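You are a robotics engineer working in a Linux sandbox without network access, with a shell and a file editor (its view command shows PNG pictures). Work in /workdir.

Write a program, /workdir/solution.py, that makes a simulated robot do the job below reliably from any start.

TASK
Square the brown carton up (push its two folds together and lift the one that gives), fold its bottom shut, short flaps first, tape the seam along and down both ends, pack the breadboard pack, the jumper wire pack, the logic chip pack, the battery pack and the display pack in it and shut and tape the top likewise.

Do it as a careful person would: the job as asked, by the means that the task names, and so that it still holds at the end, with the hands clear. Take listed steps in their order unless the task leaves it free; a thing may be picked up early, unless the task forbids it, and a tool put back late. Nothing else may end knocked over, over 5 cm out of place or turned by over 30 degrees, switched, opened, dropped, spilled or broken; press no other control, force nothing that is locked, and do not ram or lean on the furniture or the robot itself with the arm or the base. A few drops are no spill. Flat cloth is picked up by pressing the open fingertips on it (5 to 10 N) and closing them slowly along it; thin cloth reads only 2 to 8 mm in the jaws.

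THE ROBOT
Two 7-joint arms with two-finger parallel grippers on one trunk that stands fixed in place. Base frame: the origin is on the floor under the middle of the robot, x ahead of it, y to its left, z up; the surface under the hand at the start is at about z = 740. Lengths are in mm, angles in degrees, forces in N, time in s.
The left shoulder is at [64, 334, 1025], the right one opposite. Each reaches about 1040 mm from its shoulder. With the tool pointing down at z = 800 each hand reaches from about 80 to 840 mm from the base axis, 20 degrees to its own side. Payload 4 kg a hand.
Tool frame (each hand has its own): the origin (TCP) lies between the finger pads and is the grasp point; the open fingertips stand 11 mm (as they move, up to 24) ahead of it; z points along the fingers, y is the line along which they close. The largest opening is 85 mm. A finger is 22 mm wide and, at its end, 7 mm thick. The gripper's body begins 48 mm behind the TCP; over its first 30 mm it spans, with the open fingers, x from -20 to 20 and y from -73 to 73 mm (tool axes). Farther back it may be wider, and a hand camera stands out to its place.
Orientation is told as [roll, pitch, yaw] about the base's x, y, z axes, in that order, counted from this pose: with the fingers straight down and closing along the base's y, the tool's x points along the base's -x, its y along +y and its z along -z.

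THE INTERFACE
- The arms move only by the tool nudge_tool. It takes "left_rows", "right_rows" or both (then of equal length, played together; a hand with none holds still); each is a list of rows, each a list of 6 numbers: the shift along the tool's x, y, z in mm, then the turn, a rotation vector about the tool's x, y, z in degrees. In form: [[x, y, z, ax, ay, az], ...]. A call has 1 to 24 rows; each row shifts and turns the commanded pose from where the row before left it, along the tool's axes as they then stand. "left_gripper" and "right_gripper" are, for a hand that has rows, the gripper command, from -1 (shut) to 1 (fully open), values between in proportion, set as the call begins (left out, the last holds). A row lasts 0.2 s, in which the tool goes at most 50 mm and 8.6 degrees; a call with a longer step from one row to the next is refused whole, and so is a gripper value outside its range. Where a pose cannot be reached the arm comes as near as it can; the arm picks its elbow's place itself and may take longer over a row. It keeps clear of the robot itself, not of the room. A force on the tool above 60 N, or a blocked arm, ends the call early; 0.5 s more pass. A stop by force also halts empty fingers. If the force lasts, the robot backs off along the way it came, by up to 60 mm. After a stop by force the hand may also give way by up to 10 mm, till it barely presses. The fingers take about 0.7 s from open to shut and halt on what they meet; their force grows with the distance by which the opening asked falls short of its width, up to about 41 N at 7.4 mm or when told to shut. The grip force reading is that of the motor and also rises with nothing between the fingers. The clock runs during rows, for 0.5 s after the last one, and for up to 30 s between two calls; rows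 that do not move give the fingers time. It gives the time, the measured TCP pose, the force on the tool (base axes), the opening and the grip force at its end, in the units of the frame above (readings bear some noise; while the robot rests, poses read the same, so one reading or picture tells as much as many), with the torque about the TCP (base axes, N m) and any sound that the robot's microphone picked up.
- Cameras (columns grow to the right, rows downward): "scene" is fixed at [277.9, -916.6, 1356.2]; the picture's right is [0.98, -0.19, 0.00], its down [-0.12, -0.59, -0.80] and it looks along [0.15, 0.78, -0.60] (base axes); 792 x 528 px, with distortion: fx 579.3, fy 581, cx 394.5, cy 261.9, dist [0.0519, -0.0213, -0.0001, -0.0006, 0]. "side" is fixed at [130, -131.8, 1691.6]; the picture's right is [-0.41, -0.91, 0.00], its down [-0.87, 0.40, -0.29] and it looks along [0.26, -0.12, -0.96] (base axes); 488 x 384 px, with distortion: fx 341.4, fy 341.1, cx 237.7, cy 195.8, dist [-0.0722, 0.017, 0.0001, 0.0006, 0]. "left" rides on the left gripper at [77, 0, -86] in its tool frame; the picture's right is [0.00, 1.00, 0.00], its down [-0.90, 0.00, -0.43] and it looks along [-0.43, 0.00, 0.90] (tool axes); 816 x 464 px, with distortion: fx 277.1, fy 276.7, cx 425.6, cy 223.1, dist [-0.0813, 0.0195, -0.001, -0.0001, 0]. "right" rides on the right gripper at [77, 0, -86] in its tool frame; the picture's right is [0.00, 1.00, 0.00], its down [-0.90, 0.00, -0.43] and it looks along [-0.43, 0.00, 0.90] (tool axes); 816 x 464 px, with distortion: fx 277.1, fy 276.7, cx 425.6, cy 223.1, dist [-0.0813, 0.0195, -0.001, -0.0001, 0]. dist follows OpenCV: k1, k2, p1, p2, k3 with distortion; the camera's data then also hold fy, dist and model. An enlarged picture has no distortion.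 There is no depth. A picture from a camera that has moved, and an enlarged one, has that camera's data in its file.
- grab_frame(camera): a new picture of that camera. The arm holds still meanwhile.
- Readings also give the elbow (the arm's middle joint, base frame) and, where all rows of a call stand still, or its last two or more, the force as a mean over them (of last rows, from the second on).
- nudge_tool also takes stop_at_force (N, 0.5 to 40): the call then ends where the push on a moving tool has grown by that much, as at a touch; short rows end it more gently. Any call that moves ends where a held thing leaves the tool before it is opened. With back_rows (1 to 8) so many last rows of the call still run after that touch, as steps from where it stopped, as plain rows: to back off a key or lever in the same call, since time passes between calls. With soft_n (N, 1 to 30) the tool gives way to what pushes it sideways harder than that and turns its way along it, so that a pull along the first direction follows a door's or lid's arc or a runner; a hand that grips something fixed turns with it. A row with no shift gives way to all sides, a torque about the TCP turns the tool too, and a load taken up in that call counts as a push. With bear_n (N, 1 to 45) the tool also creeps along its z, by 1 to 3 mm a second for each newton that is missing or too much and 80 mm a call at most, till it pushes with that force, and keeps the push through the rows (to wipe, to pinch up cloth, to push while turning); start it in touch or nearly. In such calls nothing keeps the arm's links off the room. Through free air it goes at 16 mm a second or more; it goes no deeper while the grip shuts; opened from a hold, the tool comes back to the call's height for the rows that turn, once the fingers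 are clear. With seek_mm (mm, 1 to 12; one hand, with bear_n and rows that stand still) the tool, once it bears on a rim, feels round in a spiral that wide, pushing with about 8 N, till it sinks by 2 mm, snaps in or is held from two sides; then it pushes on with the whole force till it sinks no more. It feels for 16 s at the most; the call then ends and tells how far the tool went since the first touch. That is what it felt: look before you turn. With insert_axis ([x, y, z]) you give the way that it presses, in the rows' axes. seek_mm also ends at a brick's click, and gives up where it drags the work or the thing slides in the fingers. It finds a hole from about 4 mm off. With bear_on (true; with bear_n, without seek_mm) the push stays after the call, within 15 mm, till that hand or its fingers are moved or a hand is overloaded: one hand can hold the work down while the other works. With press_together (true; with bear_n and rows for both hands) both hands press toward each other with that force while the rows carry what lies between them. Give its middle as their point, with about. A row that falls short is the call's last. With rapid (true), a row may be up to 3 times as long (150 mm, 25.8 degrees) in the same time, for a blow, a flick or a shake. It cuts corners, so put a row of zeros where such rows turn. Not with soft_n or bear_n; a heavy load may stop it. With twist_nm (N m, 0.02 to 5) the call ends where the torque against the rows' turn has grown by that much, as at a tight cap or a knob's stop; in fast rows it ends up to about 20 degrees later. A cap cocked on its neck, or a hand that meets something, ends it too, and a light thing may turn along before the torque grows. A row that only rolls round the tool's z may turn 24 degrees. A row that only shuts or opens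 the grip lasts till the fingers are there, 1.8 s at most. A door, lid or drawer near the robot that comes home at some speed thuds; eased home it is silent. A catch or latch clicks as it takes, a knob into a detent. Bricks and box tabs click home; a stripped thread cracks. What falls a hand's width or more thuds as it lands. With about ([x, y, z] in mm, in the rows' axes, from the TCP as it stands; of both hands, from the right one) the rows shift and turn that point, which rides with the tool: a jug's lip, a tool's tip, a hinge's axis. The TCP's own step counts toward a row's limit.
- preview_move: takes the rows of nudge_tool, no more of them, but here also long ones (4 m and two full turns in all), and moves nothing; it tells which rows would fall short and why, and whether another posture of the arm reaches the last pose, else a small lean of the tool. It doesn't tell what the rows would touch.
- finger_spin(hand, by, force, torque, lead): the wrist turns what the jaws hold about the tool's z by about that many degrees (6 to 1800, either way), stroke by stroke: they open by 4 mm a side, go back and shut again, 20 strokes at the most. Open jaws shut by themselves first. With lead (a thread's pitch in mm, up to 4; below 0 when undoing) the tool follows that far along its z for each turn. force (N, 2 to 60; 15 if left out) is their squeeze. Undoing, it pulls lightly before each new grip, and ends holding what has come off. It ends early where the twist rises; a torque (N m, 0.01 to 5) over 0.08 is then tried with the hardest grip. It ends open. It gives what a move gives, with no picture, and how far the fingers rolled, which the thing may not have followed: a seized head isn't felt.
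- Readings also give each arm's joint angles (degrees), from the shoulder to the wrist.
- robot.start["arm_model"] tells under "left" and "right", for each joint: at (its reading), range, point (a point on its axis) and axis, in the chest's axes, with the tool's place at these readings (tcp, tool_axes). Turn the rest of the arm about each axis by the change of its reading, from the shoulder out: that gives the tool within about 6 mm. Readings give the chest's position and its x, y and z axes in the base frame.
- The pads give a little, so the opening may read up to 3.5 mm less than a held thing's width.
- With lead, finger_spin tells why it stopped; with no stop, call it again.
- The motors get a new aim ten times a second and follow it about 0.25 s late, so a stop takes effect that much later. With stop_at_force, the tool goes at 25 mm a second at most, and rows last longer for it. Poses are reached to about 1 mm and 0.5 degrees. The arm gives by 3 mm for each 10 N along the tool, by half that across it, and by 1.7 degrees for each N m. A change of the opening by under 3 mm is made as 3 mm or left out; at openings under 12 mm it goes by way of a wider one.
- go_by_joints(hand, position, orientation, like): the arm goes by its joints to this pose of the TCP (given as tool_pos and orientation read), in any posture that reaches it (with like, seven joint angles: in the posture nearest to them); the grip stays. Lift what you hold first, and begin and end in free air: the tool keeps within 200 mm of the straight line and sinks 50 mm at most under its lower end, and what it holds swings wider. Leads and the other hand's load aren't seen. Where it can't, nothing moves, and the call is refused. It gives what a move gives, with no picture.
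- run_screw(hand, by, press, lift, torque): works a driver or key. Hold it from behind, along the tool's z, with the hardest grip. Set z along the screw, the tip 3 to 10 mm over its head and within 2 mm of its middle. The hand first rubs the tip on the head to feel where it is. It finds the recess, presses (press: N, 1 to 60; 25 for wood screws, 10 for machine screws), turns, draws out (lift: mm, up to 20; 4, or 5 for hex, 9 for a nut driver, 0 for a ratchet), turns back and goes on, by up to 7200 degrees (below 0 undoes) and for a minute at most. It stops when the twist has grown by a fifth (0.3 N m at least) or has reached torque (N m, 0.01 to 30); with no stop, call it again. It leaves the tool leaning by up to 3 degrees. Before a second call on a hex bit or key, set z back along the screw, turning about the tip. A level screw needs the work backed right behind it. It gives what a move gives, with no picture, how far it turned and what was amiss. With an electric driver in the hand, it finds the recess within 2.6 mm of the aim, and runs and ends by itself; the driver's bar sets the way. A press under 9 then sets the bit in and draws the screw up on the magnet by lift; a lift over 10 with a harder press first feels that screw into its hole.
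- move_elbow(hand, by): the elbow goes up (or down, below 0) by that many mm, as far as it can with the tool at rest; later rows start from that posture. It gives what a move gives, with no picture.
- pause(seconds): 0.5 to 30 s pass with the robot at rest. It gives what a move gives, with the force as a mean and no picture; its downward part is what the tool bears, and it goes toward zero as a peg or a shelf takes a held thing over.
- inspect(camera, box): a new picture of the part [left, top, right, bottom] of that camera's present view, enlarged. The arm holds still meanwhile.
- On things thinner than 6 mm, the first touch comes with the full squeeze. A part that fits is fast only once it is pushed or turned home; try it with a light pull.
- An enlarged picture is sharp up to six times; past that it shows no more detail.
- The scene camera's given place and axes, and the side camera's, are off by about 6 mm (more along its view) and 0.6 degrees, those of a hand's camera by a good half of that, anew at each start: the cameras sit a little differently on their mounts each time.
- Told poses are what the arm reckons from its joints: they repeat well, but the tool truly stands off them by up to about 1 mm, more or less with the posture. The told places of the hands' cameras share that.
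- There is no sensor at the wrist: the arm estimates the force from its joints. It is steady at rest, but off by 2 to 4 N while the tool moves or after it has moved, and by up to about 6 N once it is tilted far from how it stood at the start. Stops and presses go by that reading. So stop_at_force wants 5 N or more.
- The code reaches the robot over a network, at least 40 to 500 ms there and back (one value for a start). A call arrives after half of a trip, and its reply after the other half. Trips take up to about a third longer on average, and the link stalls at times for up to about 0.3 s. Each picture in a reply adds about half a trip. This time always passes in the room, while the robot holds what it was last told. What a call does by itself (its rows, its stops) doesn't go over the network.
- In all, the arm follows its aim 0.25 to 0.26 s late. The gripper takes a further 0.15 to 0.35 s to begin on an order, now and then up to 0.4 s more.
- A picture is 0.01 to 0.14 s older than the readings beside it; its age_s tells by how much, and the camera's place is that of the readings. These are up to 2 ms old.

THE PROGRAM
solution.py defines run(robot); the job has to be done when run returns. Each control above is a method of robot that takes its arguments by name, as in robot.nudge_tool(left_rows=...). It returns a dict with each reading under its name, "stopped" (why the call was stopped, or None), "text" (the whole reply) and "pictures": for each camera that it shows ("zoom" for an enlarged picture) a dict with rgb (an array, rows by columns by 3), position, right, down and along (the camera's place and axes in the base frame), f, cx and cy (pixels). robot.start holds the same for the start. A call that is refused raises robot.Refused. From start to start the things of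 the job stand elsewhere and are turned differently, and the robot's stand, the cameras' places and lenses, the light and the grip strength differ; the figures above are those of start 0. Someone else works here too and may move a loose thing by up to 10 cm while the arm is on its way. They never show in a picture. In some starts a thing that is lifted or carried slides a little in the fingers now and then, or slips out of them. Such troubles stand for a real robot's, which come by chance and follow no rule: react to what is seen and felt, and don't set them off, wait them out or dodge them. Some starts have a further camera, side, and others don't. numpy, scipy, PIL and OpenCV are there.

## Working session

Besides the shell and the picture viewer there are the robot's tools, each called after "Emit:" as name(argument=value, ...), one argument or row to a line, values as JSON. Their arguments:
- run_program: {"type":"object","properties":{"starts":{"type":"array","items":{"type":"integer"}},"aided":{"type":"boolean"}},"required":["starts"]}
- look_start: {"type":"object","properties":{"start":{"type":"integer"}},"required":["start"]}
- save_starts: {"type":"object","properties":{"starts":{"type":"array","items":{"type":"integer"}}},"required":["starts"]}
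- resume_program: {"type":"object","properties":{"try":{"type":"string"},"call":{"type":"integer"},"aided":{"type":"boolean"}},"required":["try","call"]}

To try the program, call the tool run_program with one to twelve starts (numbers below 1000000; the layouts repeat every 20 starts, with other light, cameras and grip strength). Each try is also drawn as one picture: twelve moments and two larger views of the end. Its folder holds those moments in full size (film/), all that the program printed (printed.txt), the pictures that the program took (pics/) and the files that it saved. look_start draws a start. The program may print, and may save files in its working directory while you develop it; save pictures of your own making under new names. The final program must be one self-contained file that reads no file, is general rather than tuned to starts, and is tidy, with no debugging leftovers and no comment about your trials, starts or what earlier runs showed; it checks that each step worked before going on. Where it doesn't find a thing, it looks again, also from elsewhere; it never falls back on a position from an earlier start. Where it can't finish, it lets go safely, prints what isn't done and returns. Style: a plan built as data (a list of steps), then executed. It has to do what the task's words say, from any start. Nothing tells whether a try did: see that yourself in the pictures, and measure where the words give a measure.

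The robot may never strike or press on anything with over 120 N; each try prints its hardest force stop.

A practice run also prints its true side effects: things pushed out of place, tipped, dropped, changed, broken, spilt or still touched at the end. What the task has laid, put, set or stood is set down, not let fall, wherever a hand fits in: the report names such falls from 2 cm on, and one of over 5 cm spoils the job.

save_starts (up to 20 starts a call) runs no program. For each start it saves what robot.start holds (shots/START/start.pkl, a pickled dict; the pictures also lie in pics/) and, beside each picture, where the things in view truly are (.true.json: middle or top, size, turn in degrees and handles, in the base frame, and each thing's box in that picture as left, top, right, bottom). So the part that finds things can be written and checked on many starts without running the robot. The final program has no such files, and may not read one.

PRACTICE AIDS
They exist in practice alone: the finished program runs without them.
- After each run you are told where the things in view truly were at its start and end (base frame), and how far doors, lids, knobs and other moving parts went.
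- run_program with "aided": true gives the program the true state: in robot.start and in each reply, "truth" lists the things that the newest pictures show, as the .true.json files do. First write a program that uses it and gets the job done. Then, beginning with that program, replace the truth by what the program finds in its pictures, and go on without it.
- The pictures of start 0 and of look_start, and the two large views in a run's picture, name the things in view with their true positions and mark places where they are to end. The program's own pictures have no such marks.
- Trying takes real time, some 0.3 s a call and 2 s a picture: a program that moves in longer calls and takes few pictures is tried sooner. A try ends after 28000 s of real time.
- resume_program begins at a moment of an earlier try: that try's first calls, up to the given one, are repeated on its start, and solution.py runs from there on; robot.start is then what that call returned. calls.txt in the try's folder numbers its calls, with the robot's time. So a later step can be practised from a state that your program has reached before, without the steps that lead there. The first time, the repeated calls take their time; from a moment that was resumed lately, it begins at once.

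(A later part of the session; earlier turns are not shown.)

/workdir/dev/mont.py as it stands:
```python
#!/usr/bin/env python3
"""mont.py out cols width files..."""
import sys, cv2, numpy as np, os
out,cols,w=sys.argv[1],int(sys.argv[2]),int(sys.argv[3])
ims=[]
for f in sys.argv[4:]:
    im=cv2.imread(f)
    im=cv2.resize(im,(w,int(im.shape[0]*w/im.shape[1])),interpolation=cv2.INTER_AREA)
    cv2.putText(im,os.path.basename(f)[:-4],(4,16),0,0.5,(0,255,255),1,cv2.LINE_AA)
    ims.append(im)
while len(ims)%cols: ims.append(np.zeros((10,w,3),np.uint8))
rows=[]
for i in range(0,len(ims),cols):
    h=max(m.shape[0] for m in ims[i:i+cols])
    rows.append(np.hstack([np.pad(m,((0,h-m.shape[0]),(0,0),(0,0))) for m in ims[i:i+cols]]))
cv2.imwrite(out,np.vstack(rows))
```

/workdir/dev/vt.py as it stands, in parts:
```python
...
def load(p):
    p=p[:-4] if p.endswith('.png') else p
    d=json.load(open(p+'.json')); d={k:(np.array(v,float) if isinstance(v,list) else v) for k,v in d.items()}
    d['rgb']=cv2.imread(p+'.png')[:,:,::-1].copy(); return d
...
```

View /workdir/view/a.png

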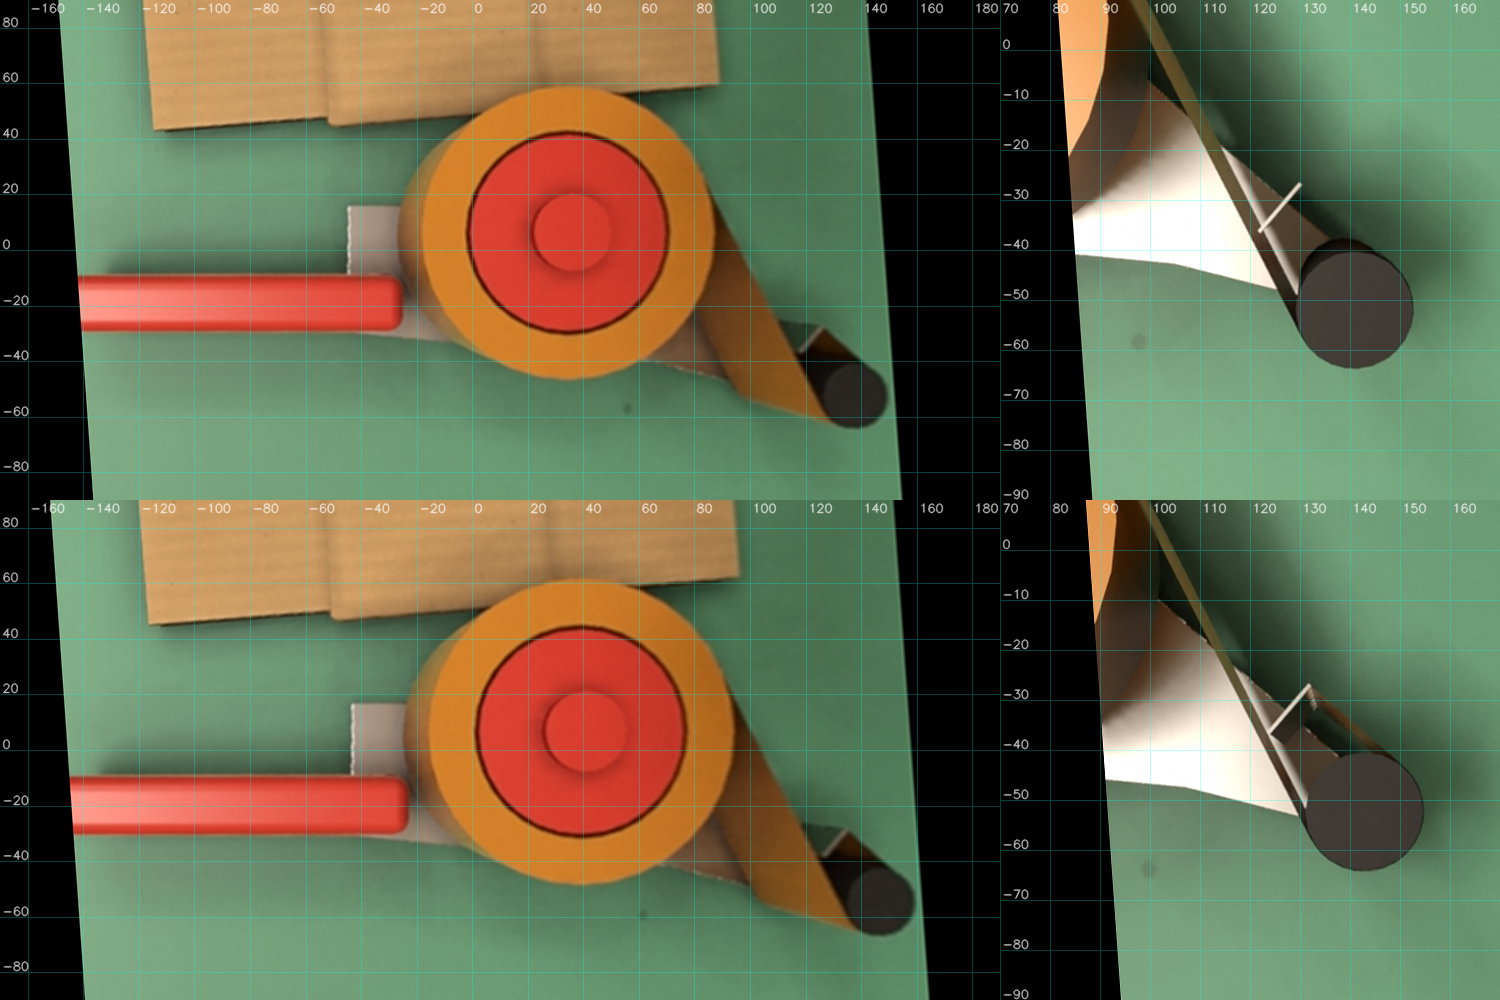

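```bash
cd /workdir
cat > dev/lib1.py <<'E'
import numpy as np, cv2, pickle, json
from scipy.spatial.transform import Rotation as Rot
np.set_printoptions(precision=1, suppress=True, linewidth=170)
R0 = np.diag([-1., 1., -1.])
def rpy2R(o): return Rot.from_euler('xyz', o, degrees=True).as_matrix() @ R0
def R2rpy(R): return Rot.from_matrix(R @ R0.T).as_euler('xyz', degrees=True)
def Rx(a): return Rot.from_euler('x',a,degrees=True).as_matrix()
def Ry(a): return Rot.from_euler('y',a,degrees=True).as_matrix()
def Rz(a): return Rot.from_euler('z',a,degrees=True).as_matrix()
def T(p=(0,0,0),R=None):
    M=np.eye(4); M[:3,3]=p
    if R is not None: M[:3,:3]=R
    return M
inv=np.linalg.inv
def tip_ahead(w):
    s=-0.087+w/114.3; return 11+57.15*(np.sqrt(1-s*s)-0.754)
def gcmd(w): return float(np.clip(w/42.5-1,-1,1))
def project(pic, P):
    P=np.atleast_2d(np.array(P,float))-pic['position']
    z=P@pic['along']; x=P@pic['right']/z; y=P@pic['down']/z
    if 'dist' in pic:
        k1,k2,p1,p2,k3=pic['dist']; r2=x*x+y*y; k=1+k1*r2+k2*r2*r2+k3*r2**3
        x,y=x*k+2*p1*x*y+p2*(r2+2*x*x), y*k+p1*(r2+2*y*y)+2*p2*x*y
    return np.stack([pic['f']*x+pic['cx'], pic.get('fy',pic['f'])*y+pic['cy']],1)
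def blend(A,B,t):
    rv=Rot.from_matrix(A[:3,:3].T@B[:3,:3]).as_rotvec()
    return T(A[:3,3]+(B[:3,3]-A[:3,3])*t, A[:3,:3]@Rot.from_rotvec(rv*t).as_matrix())
def row(A,B):
    D=inv(A)@B
    return [float(v) for v in list(D[:3,3])+list(Rot.from_matrix(D[:3,:3]).as_rotvec(degrees=True))]
HANDS=('left','right')
class B:
    def __init__(s, robot):
        s.rb=robot; s.r=robot.start; s.truth={}; s.static={}; s.eat(s.r)
        s.cmd={h:s.pose(h) for h in HANDS}
        for c in ('scene','side'):
            if c in robot.start.get('pictures',{}): s.static[c]=robot.start['pictures'][c]
    def eat(s,r):
        s.fresh=set()
        for t in r.get('truth',[]) or []: s.truth[t['name']]=t; s.fresh.add(t['name'])
        if 'left_tool_pos' in r: s.r=r
        return r
    def pose(s,h): return T(s.r[h+'_tool_pos'],rpy2R(s.r[h+'_orientation']))
    def F(s,h): return np.array(s.r[h+'_wrist_force'])
    def move(s, left=None, right=None, lw=None, rw=None, step=45., astep=8., hold=0, **kw):
        """left/right: pose or list of poses"""
        P={h:(list(p) if isinstance(p,list) else [p]) for h,p in (('left',left),('right',right)) if p is not None}
        W={'left':lw,'right':rw}
        for h in HANDS:
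            if W[h] is not None and h not in P: P[h]=[s.cmd[h]]
        n=max(len(p) for p in P.values())
        for h in P: P[h]=[s.cmd[h]]+P[h]+[P[h][-1]]*(n-len(P[h]))
        seq={h:[s.cmd[h]] for h in P}
        for i in range(n):
            m=1
            for h in P:
                r=np.array(row(P[h][i],P[h][i+1])); m=max(m,int(np.ceil(max(np.linalg.norm(r[:3])/step,np.linalg.norm(r[3:])/astep)-1e-6)))
            for h in P: seq[h]+=[blend(P[h][i],P[h][i+1],(k+1)/m) for k in range(m)]
        for h in P: seq[h]+=[seq[h][-1]]*hold
        N=len(next(iter(seq.values())))-1
        for a in range(0,N,24):
            b=min(N,a+24); args={}
            for h in P:
                args[h+'_rows']=[row(seq[h][k],seq[h][k+1]) for k in range(a,b)]
                if W[h] is not None and a==0: args[h+'_gripper']=gcmd(W[h])
            r=s.eat(s.rb.nudge_tool(**args,**kw))
            for h in P: s.cmd[h]=seq[h][b]
            s.extra()
            if r['stopped'] or 'bear_n' in kw or 'soft_n' in kw:
                for h in P: s.cmd[h]=s.pose(h)
                if r['stopped']: print('  STOP',r['stopped']); break
            for h in P:
                e=np.array(row(s.cmd[h],s.pose(h)))
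                if np.linalg.norm(e[:3])>8 or np.linalg.norm(e[3:])>5: print('  OFF',h,e); 
        return s.r
    def extra(s):
        for l in s.r['text'].split('\n'):
            k=l.split(':')[0]
            if not any(k.endswith(x) for x in ('tool_pos','orientation','wrist_force','moment','opening','gripper_force','joint angles','elbow','chest position','chest axes',"tool's z of")) and k!='t': print('  TXT',l)
    def joints(s,h,P,like=None):
        a=dict(hand=h,position=[float(v) for v in P[:3,3]],orientation=[float(v) for v in R2rpy(P[:3,:3])])
        if like is not None: a['like']=[float(v) for v in like]
        s.eat(s.rb.go_by_joints(**a)); s.extra(); s.cmd[h]=s.pose(h)
    def pause(s,t): s.eat(s.rb.pause(seconds=t)); s.extra()
    def pic(s,c): return s.eat(s.rb.grab_frame(camera=c))['pictures'][c]
    def zoom(s,c,P,size):
        if c in HANDS: pic=s.pic(c)
        else:
            if c not in s.static: s.static[c]=s.pic(c)
            pic=s.static[c]
        u,v=project(pic,P)[0]; d=np.linalg.norm(np.array(P)-pic['position']); w=size/d*pic['f']/2
        H,W=pic['rgb'].shape[:2]; hh=w*H/W
        u=np.clip(u,min(w,W/2),max(W-w,W/2)); v=np.clip(v,min(hh,H/2),max(H-hh,H/2))
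        return s.eat(s.rb.inspect(camera=c, box=[int(max(0,u-w)),int(max(0,v-hh)),int(min(W,u+w)),int(min(H,v+hh))]))['pictures']['zoom']
    def log(s,tag='',hands=HANDS):
        o='%-10s t%.0f'%(tag,s.r['t'])
        for h in hands:
            o+=' |%s p%s d%s F%s w%.1f'%(h[0],s.pose(h)[:3,3],s.pose(h)[:3,3]-s.cmd[h][:3,3],s.F(h),s.r[h+'_opening'])
        print(o)
    def carton(s):
        o=[]
        for n in sorted(s.fresh):
            t=s.truth[n]
            if n=='brown carton': o.append('C%s yaw%s tilt%s'%(t['centre'],t['yaw'],t['tilt']))
            elif n.startswith('brown carton') and 'now' in t: o.append(''.join(w[0] for w in n.split()[2:])+'=%d'%t['now'])
        print('      ',' '.join(o))
def tool(tip,R,w):
    """pose whose fingertip middle is at tip, for opening w"""
    R=R@R0; return T(np.array(tip,float)-R[:,2]*tip_ahead(w),R)
E
cat > dev/e3.py <<'E'
def run(robot):
    b=B(robot)
    t=b.truth['brown carton']; C=T([t['centre'][0],t['centre'][1],740],Rz(t['yaw']+90)); mid=(C@[0,-50,60,1])[:3]
    w=44
    RL=Rx(-40)@Rz(-90); RR=Rx(10)@Rz(90)
    b.move(left=C@tool([0,125,200],RL,w),right=C@tool([0,-280,200],RR,w),lw=w,rw=w); b.log('above')
    b.move(left=C@tool([0,125,10],RL,w),right=C@tool([0,-280,4],RR,w),step=30); b.log('down'); b.carton()
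    b.zoom('scene',mid,600)
    b.pic('left'); b.pic('right')
    b.move(left=C@tool([0,114,9],RL,w),right=C@tool([0,-268,4],RR,w),step=5,hold=3); b.log('near'); b.carton()
    for u in (-266,-264,-262,-260,-258):
        b.move(right=C@tool([0,u,4],RR,w),step=5,hold=3); b.log('push%d'%u); b.carton()
        if b.F('right')@C[:3,1]<-8: break
    b.zoom('scene',mid,600)
    r=-105-u
    for a in (5,10,15,20,30,45,60,75,90):
        c,s_=np.cos(np.radians(a)),np.sin(np.radians(a))
        b.move(right=C@tool([0,-105-150*c-(r-150),4+150*s_-min(a,20)*.5],RR,w),step=8,hold=3); b.log('arc%d'%a); b.carton()
        if a in (20,60,90): b.zoom('scene',mid,600); b.carton()
    b.move(right=b.cmd['right']@T([0,0,0]),hold=10)
    for d in (10,20,40,60,90):
        b.move(right=C@tool([0,-105-(r-150)-d,4+150-10-d*.2],RR,w),step=8,hold=3); b.log('back%d'%d); b.carton()
    b.zoom('scene',mid,600); b.carton()
    b.pause(10); b.carton()
E
cat dev/lib1.py dev/e3.py > solution.py
```

```text
(no output)
```

Emit:
run_program(
  starts=[4],
  aided=true,
)

```text
start 4: the program ran to its end; ended at 55 s after 32 calls; force stops 0; side effects: pack tray is still touched; picture: runs/004_start4/film.png
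truly, at the start (base frame, mm): brown carton middle [404.0, -274.0, 742.0], turned -85.0 degrees; breadboard pack middle [521.0, 94.0, 753.0], turned -172.0 degrees; brown carton inside top [365.0, -278.0, 818.0], turned -85.0 degrees; jumper wire pack middle [436.0, 93.0, 758.0], turned -172.0 degrees; logic chip pack middle [538.0, -20.0, 756.0], turned -172.0 degrees; battery pack middle [452.0, -9.0, 757.0], turned -172.0 degrees; display pack middle [464.0, -99.0, 755.0], turned -172.0 degrees; brown carton back top flap middle [502.0, -415.0, 751.0], turned to 0.0 degrees (shut 90.0, open 0.0); brown carton back wall middle [419.0, -423.0, 751.0], turned to 178.0 degrees (shut 90.0, open 0.0); brown carton right top flap middle [501.0, -445.0, 744.0], turned to -0.0 degrees (shut 90.0, open 0.0); brown carton right wall middle [421.0, -453.0, 744.0], turned to 2.0 degrees (shut 90.0, open 0.0); brown carton back bottom flap middle [335.0, -431.0, 751.0], turned to 0.0 degrees (shut 90.0, open 0.0); brown carton right bottom flap middle [342.0, -461.0, 744.0], turned to -0.0 degrees (shut 90.0, open 0.0); red tape gun middle [399.0, -632.0, 769.0], turned 4.0 degrees; brown carton front top flap middle [488.0, -266.0, 742.0], turned to 0.0 degrees (shut 90.0, open 0.0); black goods tray middle [492.0, 9.0, 746.0], turned -172.0 degrees
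truly, at the end (base frame, mm): brown carton middle [405.0, -267.0, 742.0], turned -85.0 degrees; breadboard pack middle [520.0, 88.0, 753.0], turned -171.0 degrees; brown carton inside top [365.0, -270.0, 818.0], turned -85.0 degrees; jumper wire pack middle [435.0, 85.0, 758.0], turned -171.0 degrees; logic chip pack middle [539.0, -25.0, 756.0], turned -171.0 degrees; battery pack middle [453.0, -16.0, 757.0], turned -171.0 degrees; display pack middle [467.0, -106.0, 755.0], turned -171.0 degrees; brown carton left wall middle [402.0, -237.0, 748.0], turned to 2.0 degrees (shut 90.0, open 0.0); brown carton left bottom flap middle [322.0, -244.0, 748.0], turned to 0.0 degrees (shut 90.0, open 0.0); brown carton left top flap middle [482.0, -229.0, 748.0], turned to 0.0 degrees (shut 90.0, open 0.0); brown carton right wall middle [421.0, -446.0, 744.0], turned to 2.0 degrees (shut 90.0, open 0.0); brown carton front bottom flap middle [321.0, -274.0, 742.0], turned to 0.0 degrees (shut 90.0, open 0.0); brown carton front top flap middle [488.0, -259.0, 742.0], turned to 0.0 degrees (shut 90.0, open 0.0); brown carton back wall middle [418.0, -416.0, 751.0], turned to 178.0 degrees (shut 90.0, open 0.0); brown carton right bottom flap middle [341.0, -453.0, 744.0], turned to -0.0 degrees (shut 90.0, open 0.0); brown carton right top flap middle [500.0, -439.0, 744.0], turned to -0.0 degrees (shut 90.0, open 0.0)
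truly, parts that move: brown carton back top flap turns from 90 (shut) to 0 (open) degrees: 0 at the start, 0 to 0 on the way, 0 at the end; brown carton back wall turns from 90 (shut) to 0 (open) degrees: 178 at the start, 178 to 178 on the way, 178 at the end; brown carton right top flap turns from 90 (shut) to 0 (open) degrees: -0 at the start, -0 to -0 on the way, -0 at the end; brown carton right wall turns from 90 (shut) to 0 (open) degrees: 2 at the start, 2 to 2 on the way, 2 at the end; brown carton back bottom flap turns from 90 (shut) to 0 (open) degrees: 0 at the start, 0 to 0 on the way, 0 at the end; brown carton right bottom flap turns from 90 (shut) to 0 (open) degrees: -0 at the start, -0 to -0 on the way, -0 at the end; brown carton front top flap turns from 90 (shut) to 0 (open) degrees: 0 at the start, 0 to 0 on the way, 0 at the end; brown carton left wall turns from 90 (shut) to 0 (open) degrees: 2 at the start, 2 to 2 on the way, 2 at the end
=2
  TXT left_mean force: [-2.03, 1.6, 4.38]
  TXT right_mean force: [0.29, 0.55, 0.92]
arc90      t33 |l p[ 393.9 -146.4  768.7] d[ 1.1 -0.4  2.5] F[-1.9  1.4  4.4] w44.4 |r p[ 413.5 -386.9  906.3] d[-0.3 -1.4  0.2] F[0.4 0.5 0.8] w44.1
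       C[405.0, -267.0, 742.0] yaw-85.0 tilt0 bbf=0 btf=0 bw=178 fbf=0 ftf=0 lbf=0 ltf=0 lw=2 rw=2
       C[405.0, -267.0, 742.0] yaw-85.0 tilt0 bbf=0 btf=0 bw=178 fbf=0 ftf=0 lbf=0 ltf=0 lw=2 rw=2
  TXT left_mean force: [-2.01, 1.62, 4.35]
  TXT right_mean force: [0.49, 0.57, 0.89]
  TXT left_mean force: [-2.05, 1.62, 4.34]
  TXT right_mean force: [-1.71, 1.24, 1.46]
back10     t37 |l p[ 393.8 -146.4  768.7] d[ 1.  -0.4  2.5] F[-2.1  1.7  4.2] w44.4 |r p[ 414.6 -396.3  904.3] d[-0.  -0.9  0.2] F[-1.8  1.4  1.5] w44.1
       C[405.0, -267.0, 742.0] yaw-85.0 tilt0 bbf=0 btf=0 bw=178 fbf=0 ftf=0 lbf=0 ltf=0 lw=2 rw=2
  TXT left_mean force: [-2.06, 1.63, 4.31]
  TXT right_mean force: [-0.97, 0.7, 0.6]
back20     t39 |l p[ 393.8 -146.4  768.7] d[ 1.  -0.4  2.5] F[-2.1  1.4  4.2] w44.4 |r p[ 416.1 -406.2  902.8] d[ 0.6 -0.8  0.7] F[-0.9  0.9  0.4] w44.1
       C[405.0, -267.0, 742.0] yaw-85.0 tilt0 bbf=0 btf=0 bw=178 fbf=0 ftf=0 lbf=0 ltf=0 lw=2 rw=2
  TXT left_mean force: [-2.09, 1.68, 4.31]
  TXT right_mean force: [-0.27, 0.44, 1.91]
back40     t41 |l p[ 393.8 -146.4  768.7] d[ 1.  -0.4  2.5] F[-2.2  1.8  4.3] w44.4 |r p[ 417.3 -426.5  898.5] d[ 0.1 -1.2  0.4] F[-0.4  0.7  2. ] w44.1
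       C[405.0, -267.0, 742.0] yaw-85.0 tilt0 bbf=0 btf=0 bw=178 fbf=0 ftf=0 lbf=0 ltf=0 lw=2 rw=2
  TXT left_mean force: [-2.13, 1.69, 4.34]
  TXT right_mean force: [-0.94, 1.36, 1.43]
back60     t42 |l p[ 393.8 -146.4  768.7] d[ 1.  -0.4  2.5] F[-2.1  1.8  4.5] w44.4 |r p[ 418.7 -446.2  894.2] d[-0.3 -1.   0.1] F[-0.9  1.4  1.5] w44.1
       C[405.0, -267.0, 742.0] yaw-85.0 tilt0 bbf=0 bw=178 fbf=0 ftf=0 lbf=0 ltf=0 lw=2 rbf=0 rw=2
  TXT left_mean force: [-2.12, 1.68, 4.33]
  TXT right_mean force: [-0.65, 1.12, 1.24]
back90     t44 |l p[ 393.8 -146.4  768.7] d[ 1.  -0.4  2.5] F[-2.2  1.8  4.3] w44.4 |r p[ 421.5 -476.   888.8] d[-0.1 -0.9  0.7] F[-0.6  1.2  1.1] w44.1
       C[405.0, -267.0, 742.0] yaw-85.0 tilt0 bw=178 fbf=0 ftf=0 lbf=0 ltf=0 lw=2 rbf=0 rtf=0 rw=2
       C[405.0, -267.0, 742.0] yaw-85.0 tilt0 bw=178 fbf=0 ftf=0 lbf=0 ltf=0 lw=2 rbf=0 rtf=0 rw=2
  TXT left_mean force: [-2.13, 1.67, 4.36]
  TXT right_mean force: [-0.65, 1.19, 1.19]
       C[405.0, -267.0, 742.0] yaw-85.0 tilt0 bw=178 fbf=0 ftf=0 lbf=0 ltf=0 lw=2 rbf=0 rtf=0 rw=2
```

```bash
cd /workdir/runs/004_start4; grep -v TXT printed.txt | head -24 | cut -c1-200; cd pics; ls *zoom.png; /workdir/dev/mont.py /workdir/view/a.png 3 560 $(ls *zoom.png | head -4) $(ls *left.png *right.png | grep -v 000)
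```

```text
above      t3 |l p[ 392.1 -136.   957.6] d[ 0.3 -0.9  0.4] F[-0.4 -1.4  0.3] w44.4 |r p[ 428.7 -556.8  962.7] d[-0.   0.   0.6] F[0.2 1.9 2.6] w44.1
down       t6 |l p[ 392.5 -135.7  768.9] d[ 0.7 -0.6  1.7] F[-3.6  0.3  5.2] w44.1 |r p[ 428.7 -557.5  766.3] d[-0.  -0.7  0.2] F[-0.3  1.7  2.8] w44.4
       C[404.0, -274.0, 742.0] yaw-85.0 tilt0 bbf=0 bw=178 lbf=0 ltf=0 lw=2 rbf=0 rtf=0 rw=2
near       t8 |l p[ 394.2 -146.1  768.7] d[ 1.4 -0.1  2.5] F[-2.2  2.1  4.3] w44.4 |r p[ 427.7 -545.7  765.8] d[ 0.  -0.8 -0.3] F[-1.6 -0.7  1. ] w44.1
       C[404.0, -274.0, 742.0] yaw-85.0 tilt0 bbf=0 bw=178 lbf=0 ltf=0 lw=2 rbf=0 rtf=0 rw=2
push-266   t9 |l p[ 394.2 -146.1  768.7] d[ 1.4 -0.1  2.5] F[-1.9  2.1  4.2] w44.4 |r p[ 427.4 -543.8  765.9] d[-0.1 -0.9 -0.2] F[-1.5 -0.6  1.2] w44.1
       C[404.0, -274.0, 742.0] yaw-85.0 tilt0 bbf=0 bw=178 lbf=0 ltf=0 lw=2 rbf=0 rtf=0 rw=2
push-264   t11 |l p[ 394.2 -146.1  768.7] d[ 1.4 -0.1  2.5] F[-2.1  1.9  4.2] w44.4 |r p[ 427.3 -541.9  765.7] d[-0.  -1.  -0.4] F[-1.4 -1.1  0.8] w44.1
       C[405.0, -273.0, 742.0] yaw-85.0 tilt0 bbf=0 bw=178 lbf=0 ltf=0 lw=2 rbf=0 rtf=0 rw=2
push-262   t12 |l p[ 394.2 -146.2  768.7] d[ 1.4 -0.2  2.5] F[-1.9  2.1  4.2] w44.4 |r p[ 427.1 -540.   765.8] d[-0.1 -1.1 -0.3] F[-0.5 -1.5  0.7] w44.1
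       C[405.0, -271.0, 742.0] yaw-85.0 tilt0 bbf=0 bw=178 lbf=0 ltf=0 lw=2 rbf=0 rtf=0 rw=2
push-260   t14 |l p[ 394.2 -146.2  768.7] d[ 1.4 -0.2  2.5] F[-2.1  1.7  4.4] w44.4 |r p[ 426.6 -537.5  766.1] d[-0.4 -0.6 -0. ] F[-0.8 -0.4  1.1] w44.1
       C[405.0, -269.0, 742.0] yaw-85.0 tilt0 bbf=0 bw=178 lbf=0 ltf=0 lw=2 rbf=0 rtf=0 rw=2
push-258   t15 |l p[ 394.2 -146.2  768.7] d[ 1.4 -0.2  2.5] F[-2.2  1.8  4.4] w44.4 |r p[ 426.9 -535.2  765.9] d[ 0.1 -0.3 -0.2] F[-1.4 -0.2  1. ] w44.1
       C[405.0, -267.0, 742.0] yaw-85.0 tilt0 bbf=0 bw=178 lbf=0 ltf=0 lw=2 rbf=0 rtf=0 rw=2
arc5       t17 |l p[ 394.1 -146.2  768.7] d[ 1.3 -0.2  2.5] F[-1.8  1.9  4.1] w44.4 |r p[ 427.4 -535.   777.1] d[ 0.6 -0.7  0.4] F[-0.8  0.8  0.4] w44.1
       C[405.0, -267.0, 742.0] yaw-85.0 tilt0 bbf=0 bw=178 lbf=0 ltf=0 lw=2 rbf=0 rtf=0 rw=2
arc10      t18 |l p[ 394.1 -146.3  768.7] d[ 1.3 -0.3  2.5] F[-2.2  1.7  4.4] w44.4 |r p[ 426.9 -533.5  787.8] d[ 0.3 -0.9  0.6] F[-0.6  0.9  0. ] w44.1
       C[405.0, -267.0, 742.0] yaw-85.0 tilt0 bbf=0 bw=178 lbf=0 ltf=0 lw=2 rbf=0 rtf=0 rw=2
arc15      t20 |l p[ 394.1 -146.3  768.7] d[ 1.3 -0.3  2.5] F[-2.1  1.6  4.3] w44.4 |r p[ 426.8 -530.2  797.5] d[ 0.4 -0.4  0.1] F[-1.2  0.4  1.5] w44.1
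       C[405.0, -267.0, 742.0] yaw-85.0 tilt0 bw=178 fbf=0 lbf=0 ltf=0 lw=2 rbf=0 rtf=0 rw=2
arc20      t22 |l p[ 394.  -146.3  768.7] d[ 1.2 -0.3  2.5] F[-2.   1.6  4.4] w44.4 |r p[ 425.8 -526.5  807.7] d[-0.2 -0.6  0.3] F[-0.4  0.5  1.4] w44.1
       C[405.0, -267.0, 742.0] yaw-85.0 tilt0 bw=178 fbf=0 lbf=0 ltf=0 lw=2 rbf=0 rtf=0 rw=2
       C[405.0, -267.0, 742.0] yaw-85.0 tilt0 bw=178 fbf=0 lbf=0 ltf=0 lw=2 rbf=0 rtf=0 rw=2
004_zoom.png
014_zoom.png
020_zoom.png
025_zoom.png
029_zoom.png
038_zoom.png
```

View /workdir/view/a.png

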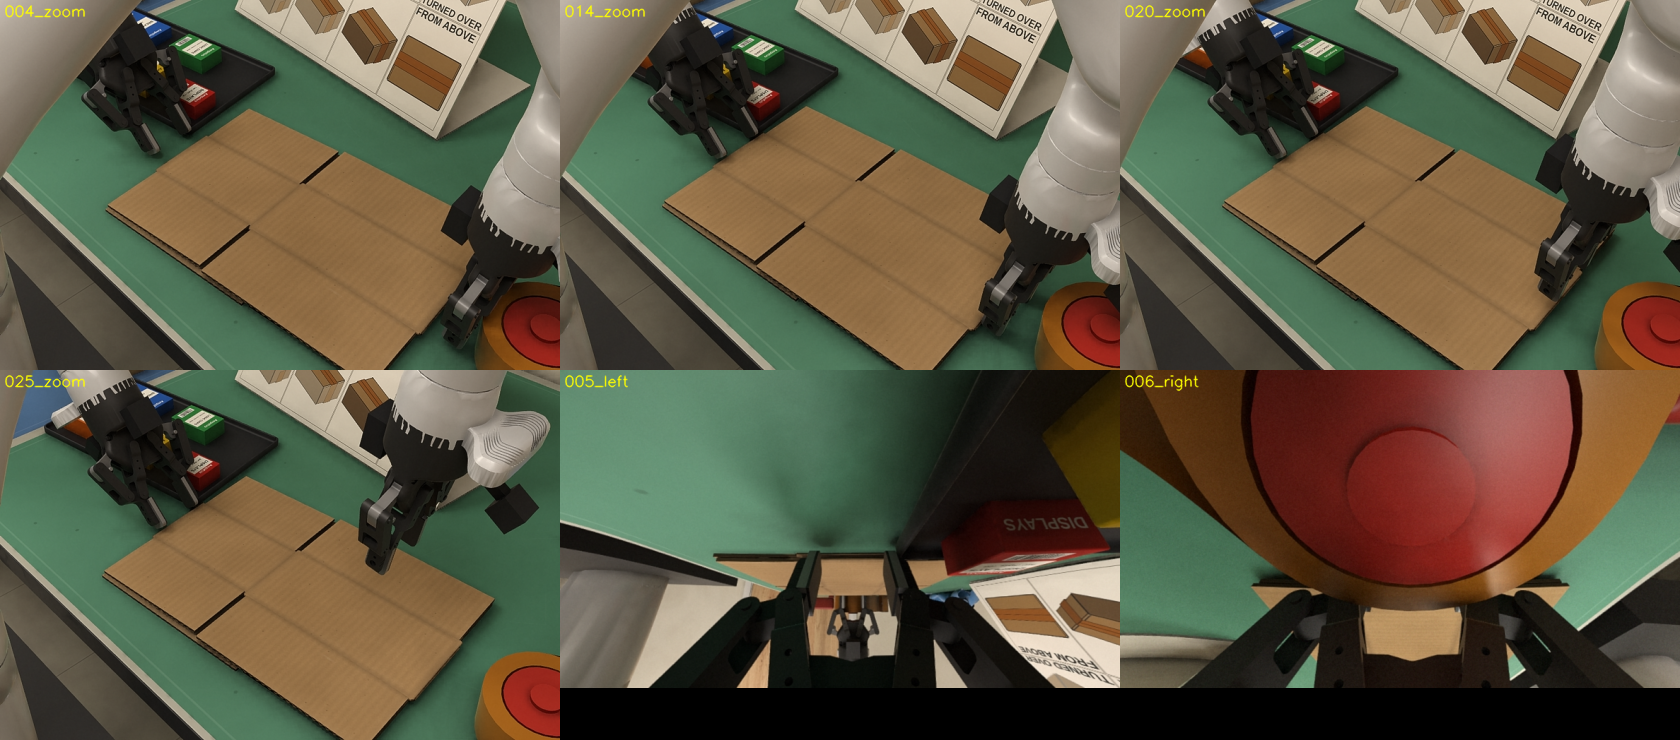

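```bash
cd /workdir; cat > dev/kin.py <<'E'
import numpy as np, pickle, sys
sys.path.insert(0,'/workdir/dev')
from lib1 import *
_d=pickle.load(open('/workdir/shots/0/start.pkl','rb'))
M=_d['arm_model']; CH=np.array(_d['chest position'])
LIM=np.array(M['left']['range'])
def _r(a,t):
    K=np.array([[0,-a[2],a[1]],[a[2],0,-a[0]],[-a[1],a[0],0]]); return np.eye(3)+np.sin(t)*K+(1-np.cos(t))*K@K
def fk(h,q):
    m=M[h]; R=np.eye(3); p=CH.copy(); pts=[];ax=[]
    for i in range(7):
        a=np.array(m['axis'][i]); a/=np.linalg.norm(a); c=np.array(m['point'][i])
        pts.append(R@c+p); ax.append(R@a)
        Q=_r(a,np.radians(q[i]-m['at'][i])); p=p+R@(c-Q@c); R=R@Q
    return T(R@np.array(m['tcp'])+p,R@np.array(m['tool_axes']).T),np.array(pts),np.array(ax)
def ik(h,P,q,it=60,null=0.3):
    q=np.array(q,float); mid=LIM.mean(1); half=(LIM[:,1]-LIM[:,0])/2
    for k in range(it):
        A,pts,ax=fk(h,q)
        e=np.r_[(P[:3,3]-A[:3,3])/300,Rot.from_matrix(P[:3,:3]@A[:3,:3].T).as_rotvec()]
        J=np.vstack([np.cross(ax,A[:3,3]-pts).T/300,ax.T])
        n=np.linalg.norm(e)
        Ji=J.T@np.linalg.inv(J@J.T+1e-3*np.eye(6))
        x=(q-mid)/half; g=-x**7*(null if k<it-8 else 0)
        dq=Ji@(e*min(1,.3/max(n,1e-9)))+(np.eye(7)-Ji@J)@g
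        q=np.clip(q+np.degrees(dq),LIM[:,0],LIM[:,1])
    A,pts,ax=fk(h,q); r=np.array(row(A,P))
    return q,np.linalg.norm(r[:3]),np.linalg.norm(r[3:]),pts
def track(h,poses,q=None,show=True,names=None):
    q=np.array(M[h]['at'] if q is None else q,float); A=fk(h,q)[0]; worst=0; out=[]
    for i,P in enumerate(poses):
        r=np.array(row(A,P)); n=int(max(np.linalg.norm(r[:3])/60,np.linalg.norm(r[3:])/15))+1
        for k in range(n): q,e,a,pts=ik(h,blend(A,P,(k+1)/n),q,it=14 if k<n-1 else 30)
        A=P; mg=np.min(np.minimum(q-LIM[:,0],LIM[:,1]-q)); out.append((q,e,a,mg,pts))
        if show: print(names[i] if names else i,'q',np.round(q),'err %.0f %.0f margin %.0f'%(e,a,mg),'elbow',np.round(pts[3]),'wrist',np.round(pts[5]),'tcp',np.round(P[:3,3]))
    return out
E
cat > /tmp/a.py <<'E'
from kin import *
def grip(beta,gx=-70): return T([gx,-19,0],Ry(-beta)@Rz(180)@R0)
def gun_at(roller,theta,psi):
    # travel direction s = Rz(psi) @ -Y
    Rg=Rz(psi)@Rx(-theta)@np.array([[0,0,1],[0,1,0],[-1,0,0.]])
    return T(roller,Rg)@T([-141.5,51.5,0])
G=T([427,-593,769],Rz(-4))
for beta in (30,50):
  for psi in (0,25):
    print('beta',beta,'psi',psi)
    c=np.array([430,-250,0]); s=Rz(psi)@[0,-1,0]; z=np.array([0,0,1])
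    g=grip(beta)
    P=[T([400,-560,1000],Rz(90)@R0),T([400,-560,1000],Rz(176)@R0),G@g,T([0,0,200])@G@g]
    for H in (835,):
      P+=[gun_at(c-117*s+z*(H-45),10,psi)@g,gun_at(c+z*(H+12),-25,psi)@g,gun_at(c+117*s+z*(H-45),-60,psi)@g]
    track('right',P)
E
cd dev; python3 /tmp/a.py 2>&1 | head -0; PYTHONPATH=/workdir/dev python3 /tmp/a.py
```

```text
Traceback (most recent call last):
  File "/tmp/a.py", line 1, in <module>
    from kin import *
  File "/workdir/dev/kin.py", line 3, in <module>
    from lib1 import *
  File "/workdir/dev/lib1.py", line 1, in <module>
    import numpy as np, cv2, pickle, json
ModuleNotFoundError: No module named 'cv2'
```

```bash
cd /workdir; echo $PYTHONPATH; cat > py <<'E'
#!/bin/bash
PYTHONPATH=/workdir/dev:$PYTHONPATH exec python3 "$@"
E
chmod +x py; ./py /tmp/a.py
```

```text
beta 30 psi 0
0 q [-12.  17.  30.  97.  -9.  69. -46.] err 0 0 margin 48 elbow [ 184. -363. 1425.] wrist [ 400. -560. 1310.] tcp [ 400. -560. 1000.]
1 q [-24.  16.  13.  96.  -4.  68.  34.] err 0 0 margin 49 elbow [ 167. -384. 1428.] wrist [ 400. -560. 1310.] tcp [ 400. -560. 1000.]
2 q [-97.  54. -50. 133. -51. -16. 114.] err 0 0 margin 12 elbow [  10. -663. 1278.] wrist [ 201. -596. 1037.] tcp [ 356. -607.  769.]
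3 q [-74.   9. -14. 122. -38.  39.  85.] err 0 0 margin 23 elbow [  72. -394. 1440.] wrist [ 201. -596. 1237.] tcp [ 356. -607.  969.]
4 q [ 24.  81. -33.   2.  -5. 117. -57.] err 204 34 margin 0 elbow [ 441. -166. 1095.] wrist [ 720.  -28. 1139.] tcp [430. -64. 993.]
5 q [-17.  61. -42.  42.   2. 117. -11.] err 130 24 margin 0 elbow [ 409. -445. 1231.] wrist [ 717. -385. 1210.] tcp [ 430. -310. 1052.]
6 q [-24.  99. -12.   2.  19. 117.  75.] err 285 40 margin 0 elbow [ 438. -504.  964.] wrist [ 724. -622.  908.] tcp [ 430. -534.  924.]
beta 30 psi 25
0 q [-12.  17.  30.  97.  -9.  69. -46.] err 0 0 margin 48 elbow [ 184. -363. 1425.] wrist [ 400. -560. 1310.] tcp [ 400. -560. 1000.]
1 q [-24.  16.  13.  96.  -4.  68.  34.] err 0 0 margin 49 elbow [ 167. -384. 1428.] wrist [ 400. -560. 1310.] tcp [ 400. -560. 1000.]
2 q [-97.  54. -50. 133. -51. -16. 114.] err 0 0 margin 12 elbow [  10. -663. 1278.] wrist [ 201. -596. 1037.] tcp [ 356. -607.  769.]
3 q [-74.   9. -14. 122. -38.  39.  85.] err 0 0 margin 23 elbow [  72. -394. 1440.] wrist [ 201. -596. 1237.] tcp [ 356. -607.  969.]
4 q [ 29.  60. -20.  48.   1. 117. -30.] err 84 16 margin 0 elbow [ 380. -157. 1237.] wrist [ 591.   60. 1152.] tcp [352. -82. 993.]
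5 q [  8.  76.   9.   2.   6. 117.  45.] err 287 48 margin 0 elbow [ 465. -281. 1125.] wrist [ 770. -235. 1190.] tcp [ 455. -304. 1052.]
6 q [-27.  93.  63.   2. -44. 117.  71.] err 268 46 margin 0 elbow [ 431. -526.  995.] wrist [ 708. -672.  966.] tcp [ 550. -507.  924.]
beta 50 psi 0
0 q [-12.  17.  30.  97.  -9.  69. -46.] err 0 0 margin 48 elbow [ 184. -363. 1425.] wrist [ 400. -560. 1310.] tcp [ 400. -560. 1000.]
1 q [-24.  16.  13.  96.  -4.  68.  34.] err 0 0 margin 49 elbow [ 167. -384. 1428.] wrist [ 400. -560. 1310.] tcp [ 400. -560. 1000.]
2 q [ -39.   69.   54.  141. -110.  101.  175.] err 0 1 margin 0 elbow [ 362. -586. 1168.] wrist [ 119. -590.  968.] tcp [ 356. -607.  769.]
3 q [-30.  20.  60. 136. -80.  69. 141.] err 0 0 margin 9 elbow [ 186. -412. 1418.] wrist [ 119. -590. 1168.] tcp [ 356. -607.  969.]
4 q [ 21.  55. -20.  46.  -1. 117. -43.] err 10 2 margin 0 elbow [ 380. -211. 1270.] wrist [ 629.  -23. 1226.] tcp [430. -64. 993.]
5 q [-25.  45. -38.  64.  -1. 116.  -4.] err 0 0 margin 1 elbow [ 324. -463. 1324.] wrist [ 629. -410. 1267.] tcp [ 430. -310. 1052.]
6 q [-36.  87. -29.   2.   5. 117.  44.] err 224 39 margin 0 elbow [ 396. -583. 1047.] wrist [ 656. -759. 1055.] tcp [ 430. -534.  924.]
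beta 50 psi 25
0 q [-12.  17.  30.  97.  -9.  69. -46.] err 0 0 margin 48 elbow [ 184. -363. 1425.] wrist [ 400. -560. 1310.] tcp [ 400. -560. 1000.]
1 q [-24.  16.  13.  96.  -4.  68.  34.] err 0 0 margin 49 elbow [ 167. -384. 1428.] wrist [ 400. -560. 1310.] tcp [ 400. -560. 1000.]
2 q [ -39.   69.   54.  141. -110.  101.  175.] err 0 1 margin 0 elbow [ 362. -586. 1168.] wrist [ 119. -590.  968.] tcp [ 356. -607.  769.]
3 q [-30.  20.  60. 136. -80.  69. 141.] err 0 0 margin 9 elbow [ 186. -412. 1418.] wrist [ 119. -590. 1168.] tcp [ 356. -607.  969.]
4 q [ 29.  45. -21.  65.   7. 112. -28.] err 0 0 margin 5 elbow [ 322. -190. 1322.] wrist [ 514.   40. 1226.] tcp [352. -82. 993.]
5 q [ -3.  48. -11.  49.   1. 117.  26.] err 66 12 margin 0 elbow [ 372. -349. 1307.] wrist [ 682. -312. 1273.] tcp [ 455. -304. 1052.]
6 q [-24. 105.   8.   2. -14. 117.  58.] err 328 26 margin 0 elbow [ 429. -497.  912.] wrist [ 706. -612.  817.] tcp [ 550. -507.  924.]
```

```bash
cd /workdir; python3 - <<'E'
s=open('dev/lib1.py').read()
s=s.replace("HANDS=('left','right')","""HANDS=('left','right')
_log=[]
def print(*a):
    _log.append(' '.join(str(x) for x in a))
    if _LOGF:
        with open('log.txt','a') as f: f.write(_log[-1]+'\\n')
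_LOGF=True
def grip(beta,gx=-70): return T([gx,-19,0],Ry(-beta)@Rz(180)@R0)
def gun_at(roller,theta,psi):
    Rg=Rz(psi)@Rx(-theta)@np.array([[0,0,1],[0,1,0],[-1,0,0.]])
    return T(roller,Rg)@T([-141.5,51.5,0])""")
s=s.replace("'chest axes',","'chest axes','mean force',")
s=s.replace("    def carton(s):\n","    def gun(s):\n        print('      gun',s.truth.get('red tape gun') if 'red tape gun' in s.fresh else None,[ (n,s.truth[n]) for n in s.fresh if 'tape' in n and n!='red tape gun'])\n    def carton(s):\n")
open('dev/lib1.py','w').write(s)
s=open('dev/kin.py').read()
s=s.replace("from lib1 import *","from lib1 import *\nfrom builtins import print")
open('dev/kin.py','w').write(s)
E
cat > dev/e4.py <<'E'
def square(b):
    t=b.truth['brown carton']; C=T([t['centre'][0],t['centre'][1],740],Rz(t['yaw']+90)); mid=(C@[0,-50,60,1])[:3]
    w=44
    RL=Rx(-40)@Rz(-90); RR=Rx(10)@Rz(90)
    b.move(left=C@tool([0,120,200],RL,w),right=C@tool([0,-280,200],RR,w),lw=w,rw=w); b.log('above')
    b.move(left=C@tool([0,120,8],RL,w),right=C@tool([0,-280,3],RR,w),step=30); b.log('down'); b.carton()
    b.move(left=C@tool([0,108,8],RL,w),right=C@tool([0,-268,3],RR,w),step=5,hold=2); b.log('near'); b.carton()
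    F0=b.F('right')
    for u in range(-266,-240,2):
        b.move(right=C@tool([0,u,3],RR,w),step=5); b.log('push%d'%u); b.carton()
        if (b.F('right')-F0)@C[:3,1]<-7: break
    b.zoom('scene',mid,600)
    r=-105-u
    for a in (4,8,15,22,30,45,60,75,90):
        c,s_=np.cos(np.radians(a)),np.sin(np.radians(a))
        b.move(right=C@tool([0,-105-150*c-(r-150),3+150*s_-min(a,20)*.5],RR,w),step=8); b.log('arc%d'%a); b.carton()
        if a in (30,90): b.zoom('scene',mid,600)
    for d in (10,20,40,60,90):
        b.move(right=C@tool([0,-105-(r-150)-d,4+150-10-d*.2],RR,w),step=8); b.log('back%d'%d); b.carton()
    b.zoom('scene',mid,600); b.carton()
    b.pause(5); b.carton()
def gun(b):
    t=b.truth['red tape gun']; G=T(t['centre'],Rz(t['yaw'])); g=grip(40)
    b.move(right=[T([400,-560,1000],Rz(90)@R0),T([380,-580,1000],Rz(176)@R0),T([0,0,80])@G@g],rw=50); b.log('above',['right'])
    b.move(right=G@g,step=20); b.log('at',['right']); b.gun()
    b.move(rw=0,hold=5); b.log('grip',['right']); b.gun()
    b.pic('right')
    b.move(right=T([0,0,30])@G@g,step=10,hold=3); b.log('lift',['right']); b.gun(); print(b.r['right_moment'],b.r['right_gripper_force'])
    b.move(right=T([0,0,200])@G@g,step=30,hold=3); b.log('lift',['right']); b.gun()
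    b.pic('right')
    t=b.truth['brown carton']; C=T([t['centre'][0],t['centre'][1],740],Rz(t['yaw']+90))
    p=(C@[60,-190,0,1])[:3]; psi=-90; z=np.array([0,0,1.]); s=Rz(psi)@[0,-1,0]
    b.move(right=gun_at(p+z*120,-20,psi)@g, left=C@tool([0,20,100],Rx(-15)@Rz(-90),60),lw=60,step=30,astep=6,hold=3); b.log('down'); b.gun()
    b.move(left=C@tool([0,20,20],Rx(-15)@Rz(-90),60))
    b.move(left=C@tool([0,20,5],Rx(-15)@Rz(-90),60),step=5); b.log('hold')
    b.pic('right'); b.zoom('scene',p+z*120,700); b.gun()
    b.move(right=gun_at(p+z*35,-20,psi)@g,hold=3); b.log('pre')
    b.move(right=gun_at(p+z*5,-20,psi)@g,step=3,stop_at_force=6); b.log('touch'); b.gun()
    for k in range(4):
        b.move(right=T(s*25)@b.cmd['right'],step=6); b.log('draw'); b.gun(); b.carton()
    b.zoom('scene',p+s*50,400); b.pic('left')
    b.move(right=T(z*25)@b.cmd['right'],step=6); b.log('up')
    b.zoom('scene',p+s*50,400)
    q=(b.cmd['right']@inv(g)@[141.5,-51.5,0,1])[:3]
    for th in (0,15,30,45):
        b.move(right=gun_at(q,th,psi)@g,astep=4); b.log('tilt%d'%th); b.gun()
    b.zoom('scene',p+s*50,400)
    b.move(right=T(z*60)@b.cmd['right'],step=6); b.log('up'); b.gun()
    b.zoom('scene',p+s*50,400)
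def run(robot):
    b=B(robot)
    if b.truth['brown carton']['yaw']<-100: square(b)
    else: gun(b)
E
cat dev/lib1.py dev/e4.py > solution.py; cat > /tmp/a.py <<'E'
from kin import *
G=T([435,-593,769],Rz(2)); g=grip(40); p=np.array([466,-460,764.]); psi=-90
track('right',[T([400,-560,1000],Rz(90)@R0),T([380,-580,1000],Rz(176)@R0),G@g,T([0,0,200])@G@g,gun_at(p+[0,0,100],-20,psi)@g,gun_at(p,-20,psi)@g,gun_at(p-[100,0,0],-20,psi)@g,gun_at(p-[100,0,-25],45,psi)@g])
E
./py /tmp/a.py
```

```text
0 q [-12.  17.  30.  97.  -9.  69. -46.] err 0 0 margin 48 elbow [ 184. -363. 1425.] wrist [ 400. -560. 1310.] tcp [ 400. -560. 1000.]
1 q [-27.  16.  14.  97.  -4.  68.  39.] err 0 0 margin 48 elbow [ 161. -388. 1429.] wrist [ 380. -580. 1310.] tcp [ 380. -580. 1000.]
2 q [ -52.   48.   25.  133. -103.   57.  171.] err 0 0 margin 4 elbow [ 250. -578. 1306.] wrist [ 167. -621. 1006.] tcp [ 366. -614.  769.]
3 q [-47.  14.  28. 124. -63.  52. 120.] err 0 0 margin 21 elbow [ 125. -408. 1433.] wrist [ 167. -621. 1206.] tcp [ 366. -614.  969.]
4 q [-52.  27.  -1.  90. -41.  98. -23.] err 0 0 margin 19 elbow [ 173. -483. 1400.] wrist [ 356. -697. 1261.] tcp [ 424. -460. 1074.]
5 q [-58.  35. -11.  97. -37.  83. -16.] err 0 0 margin 34 elbow [ 183. -538. 1369.] wrist [ 356. -697. 1161.] tcp [ 424. -460.  974.]
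6 q [-72.  30. -14. 108. -30.  83.  -8.] err 0 0 margin 34 elbow [ 119. -531. 1390.] wrist [ 256. -697. 1161.] tcp [ 324. -460.  974.]
7 q [ -33.   86.  -33.    4.  -12.  117. -104.] err 135 26 margin 0 elbow [ 410. -561. 1061.] wrist [ 682. -717. 1072.] tcp [ 539. -460.  916.]
```

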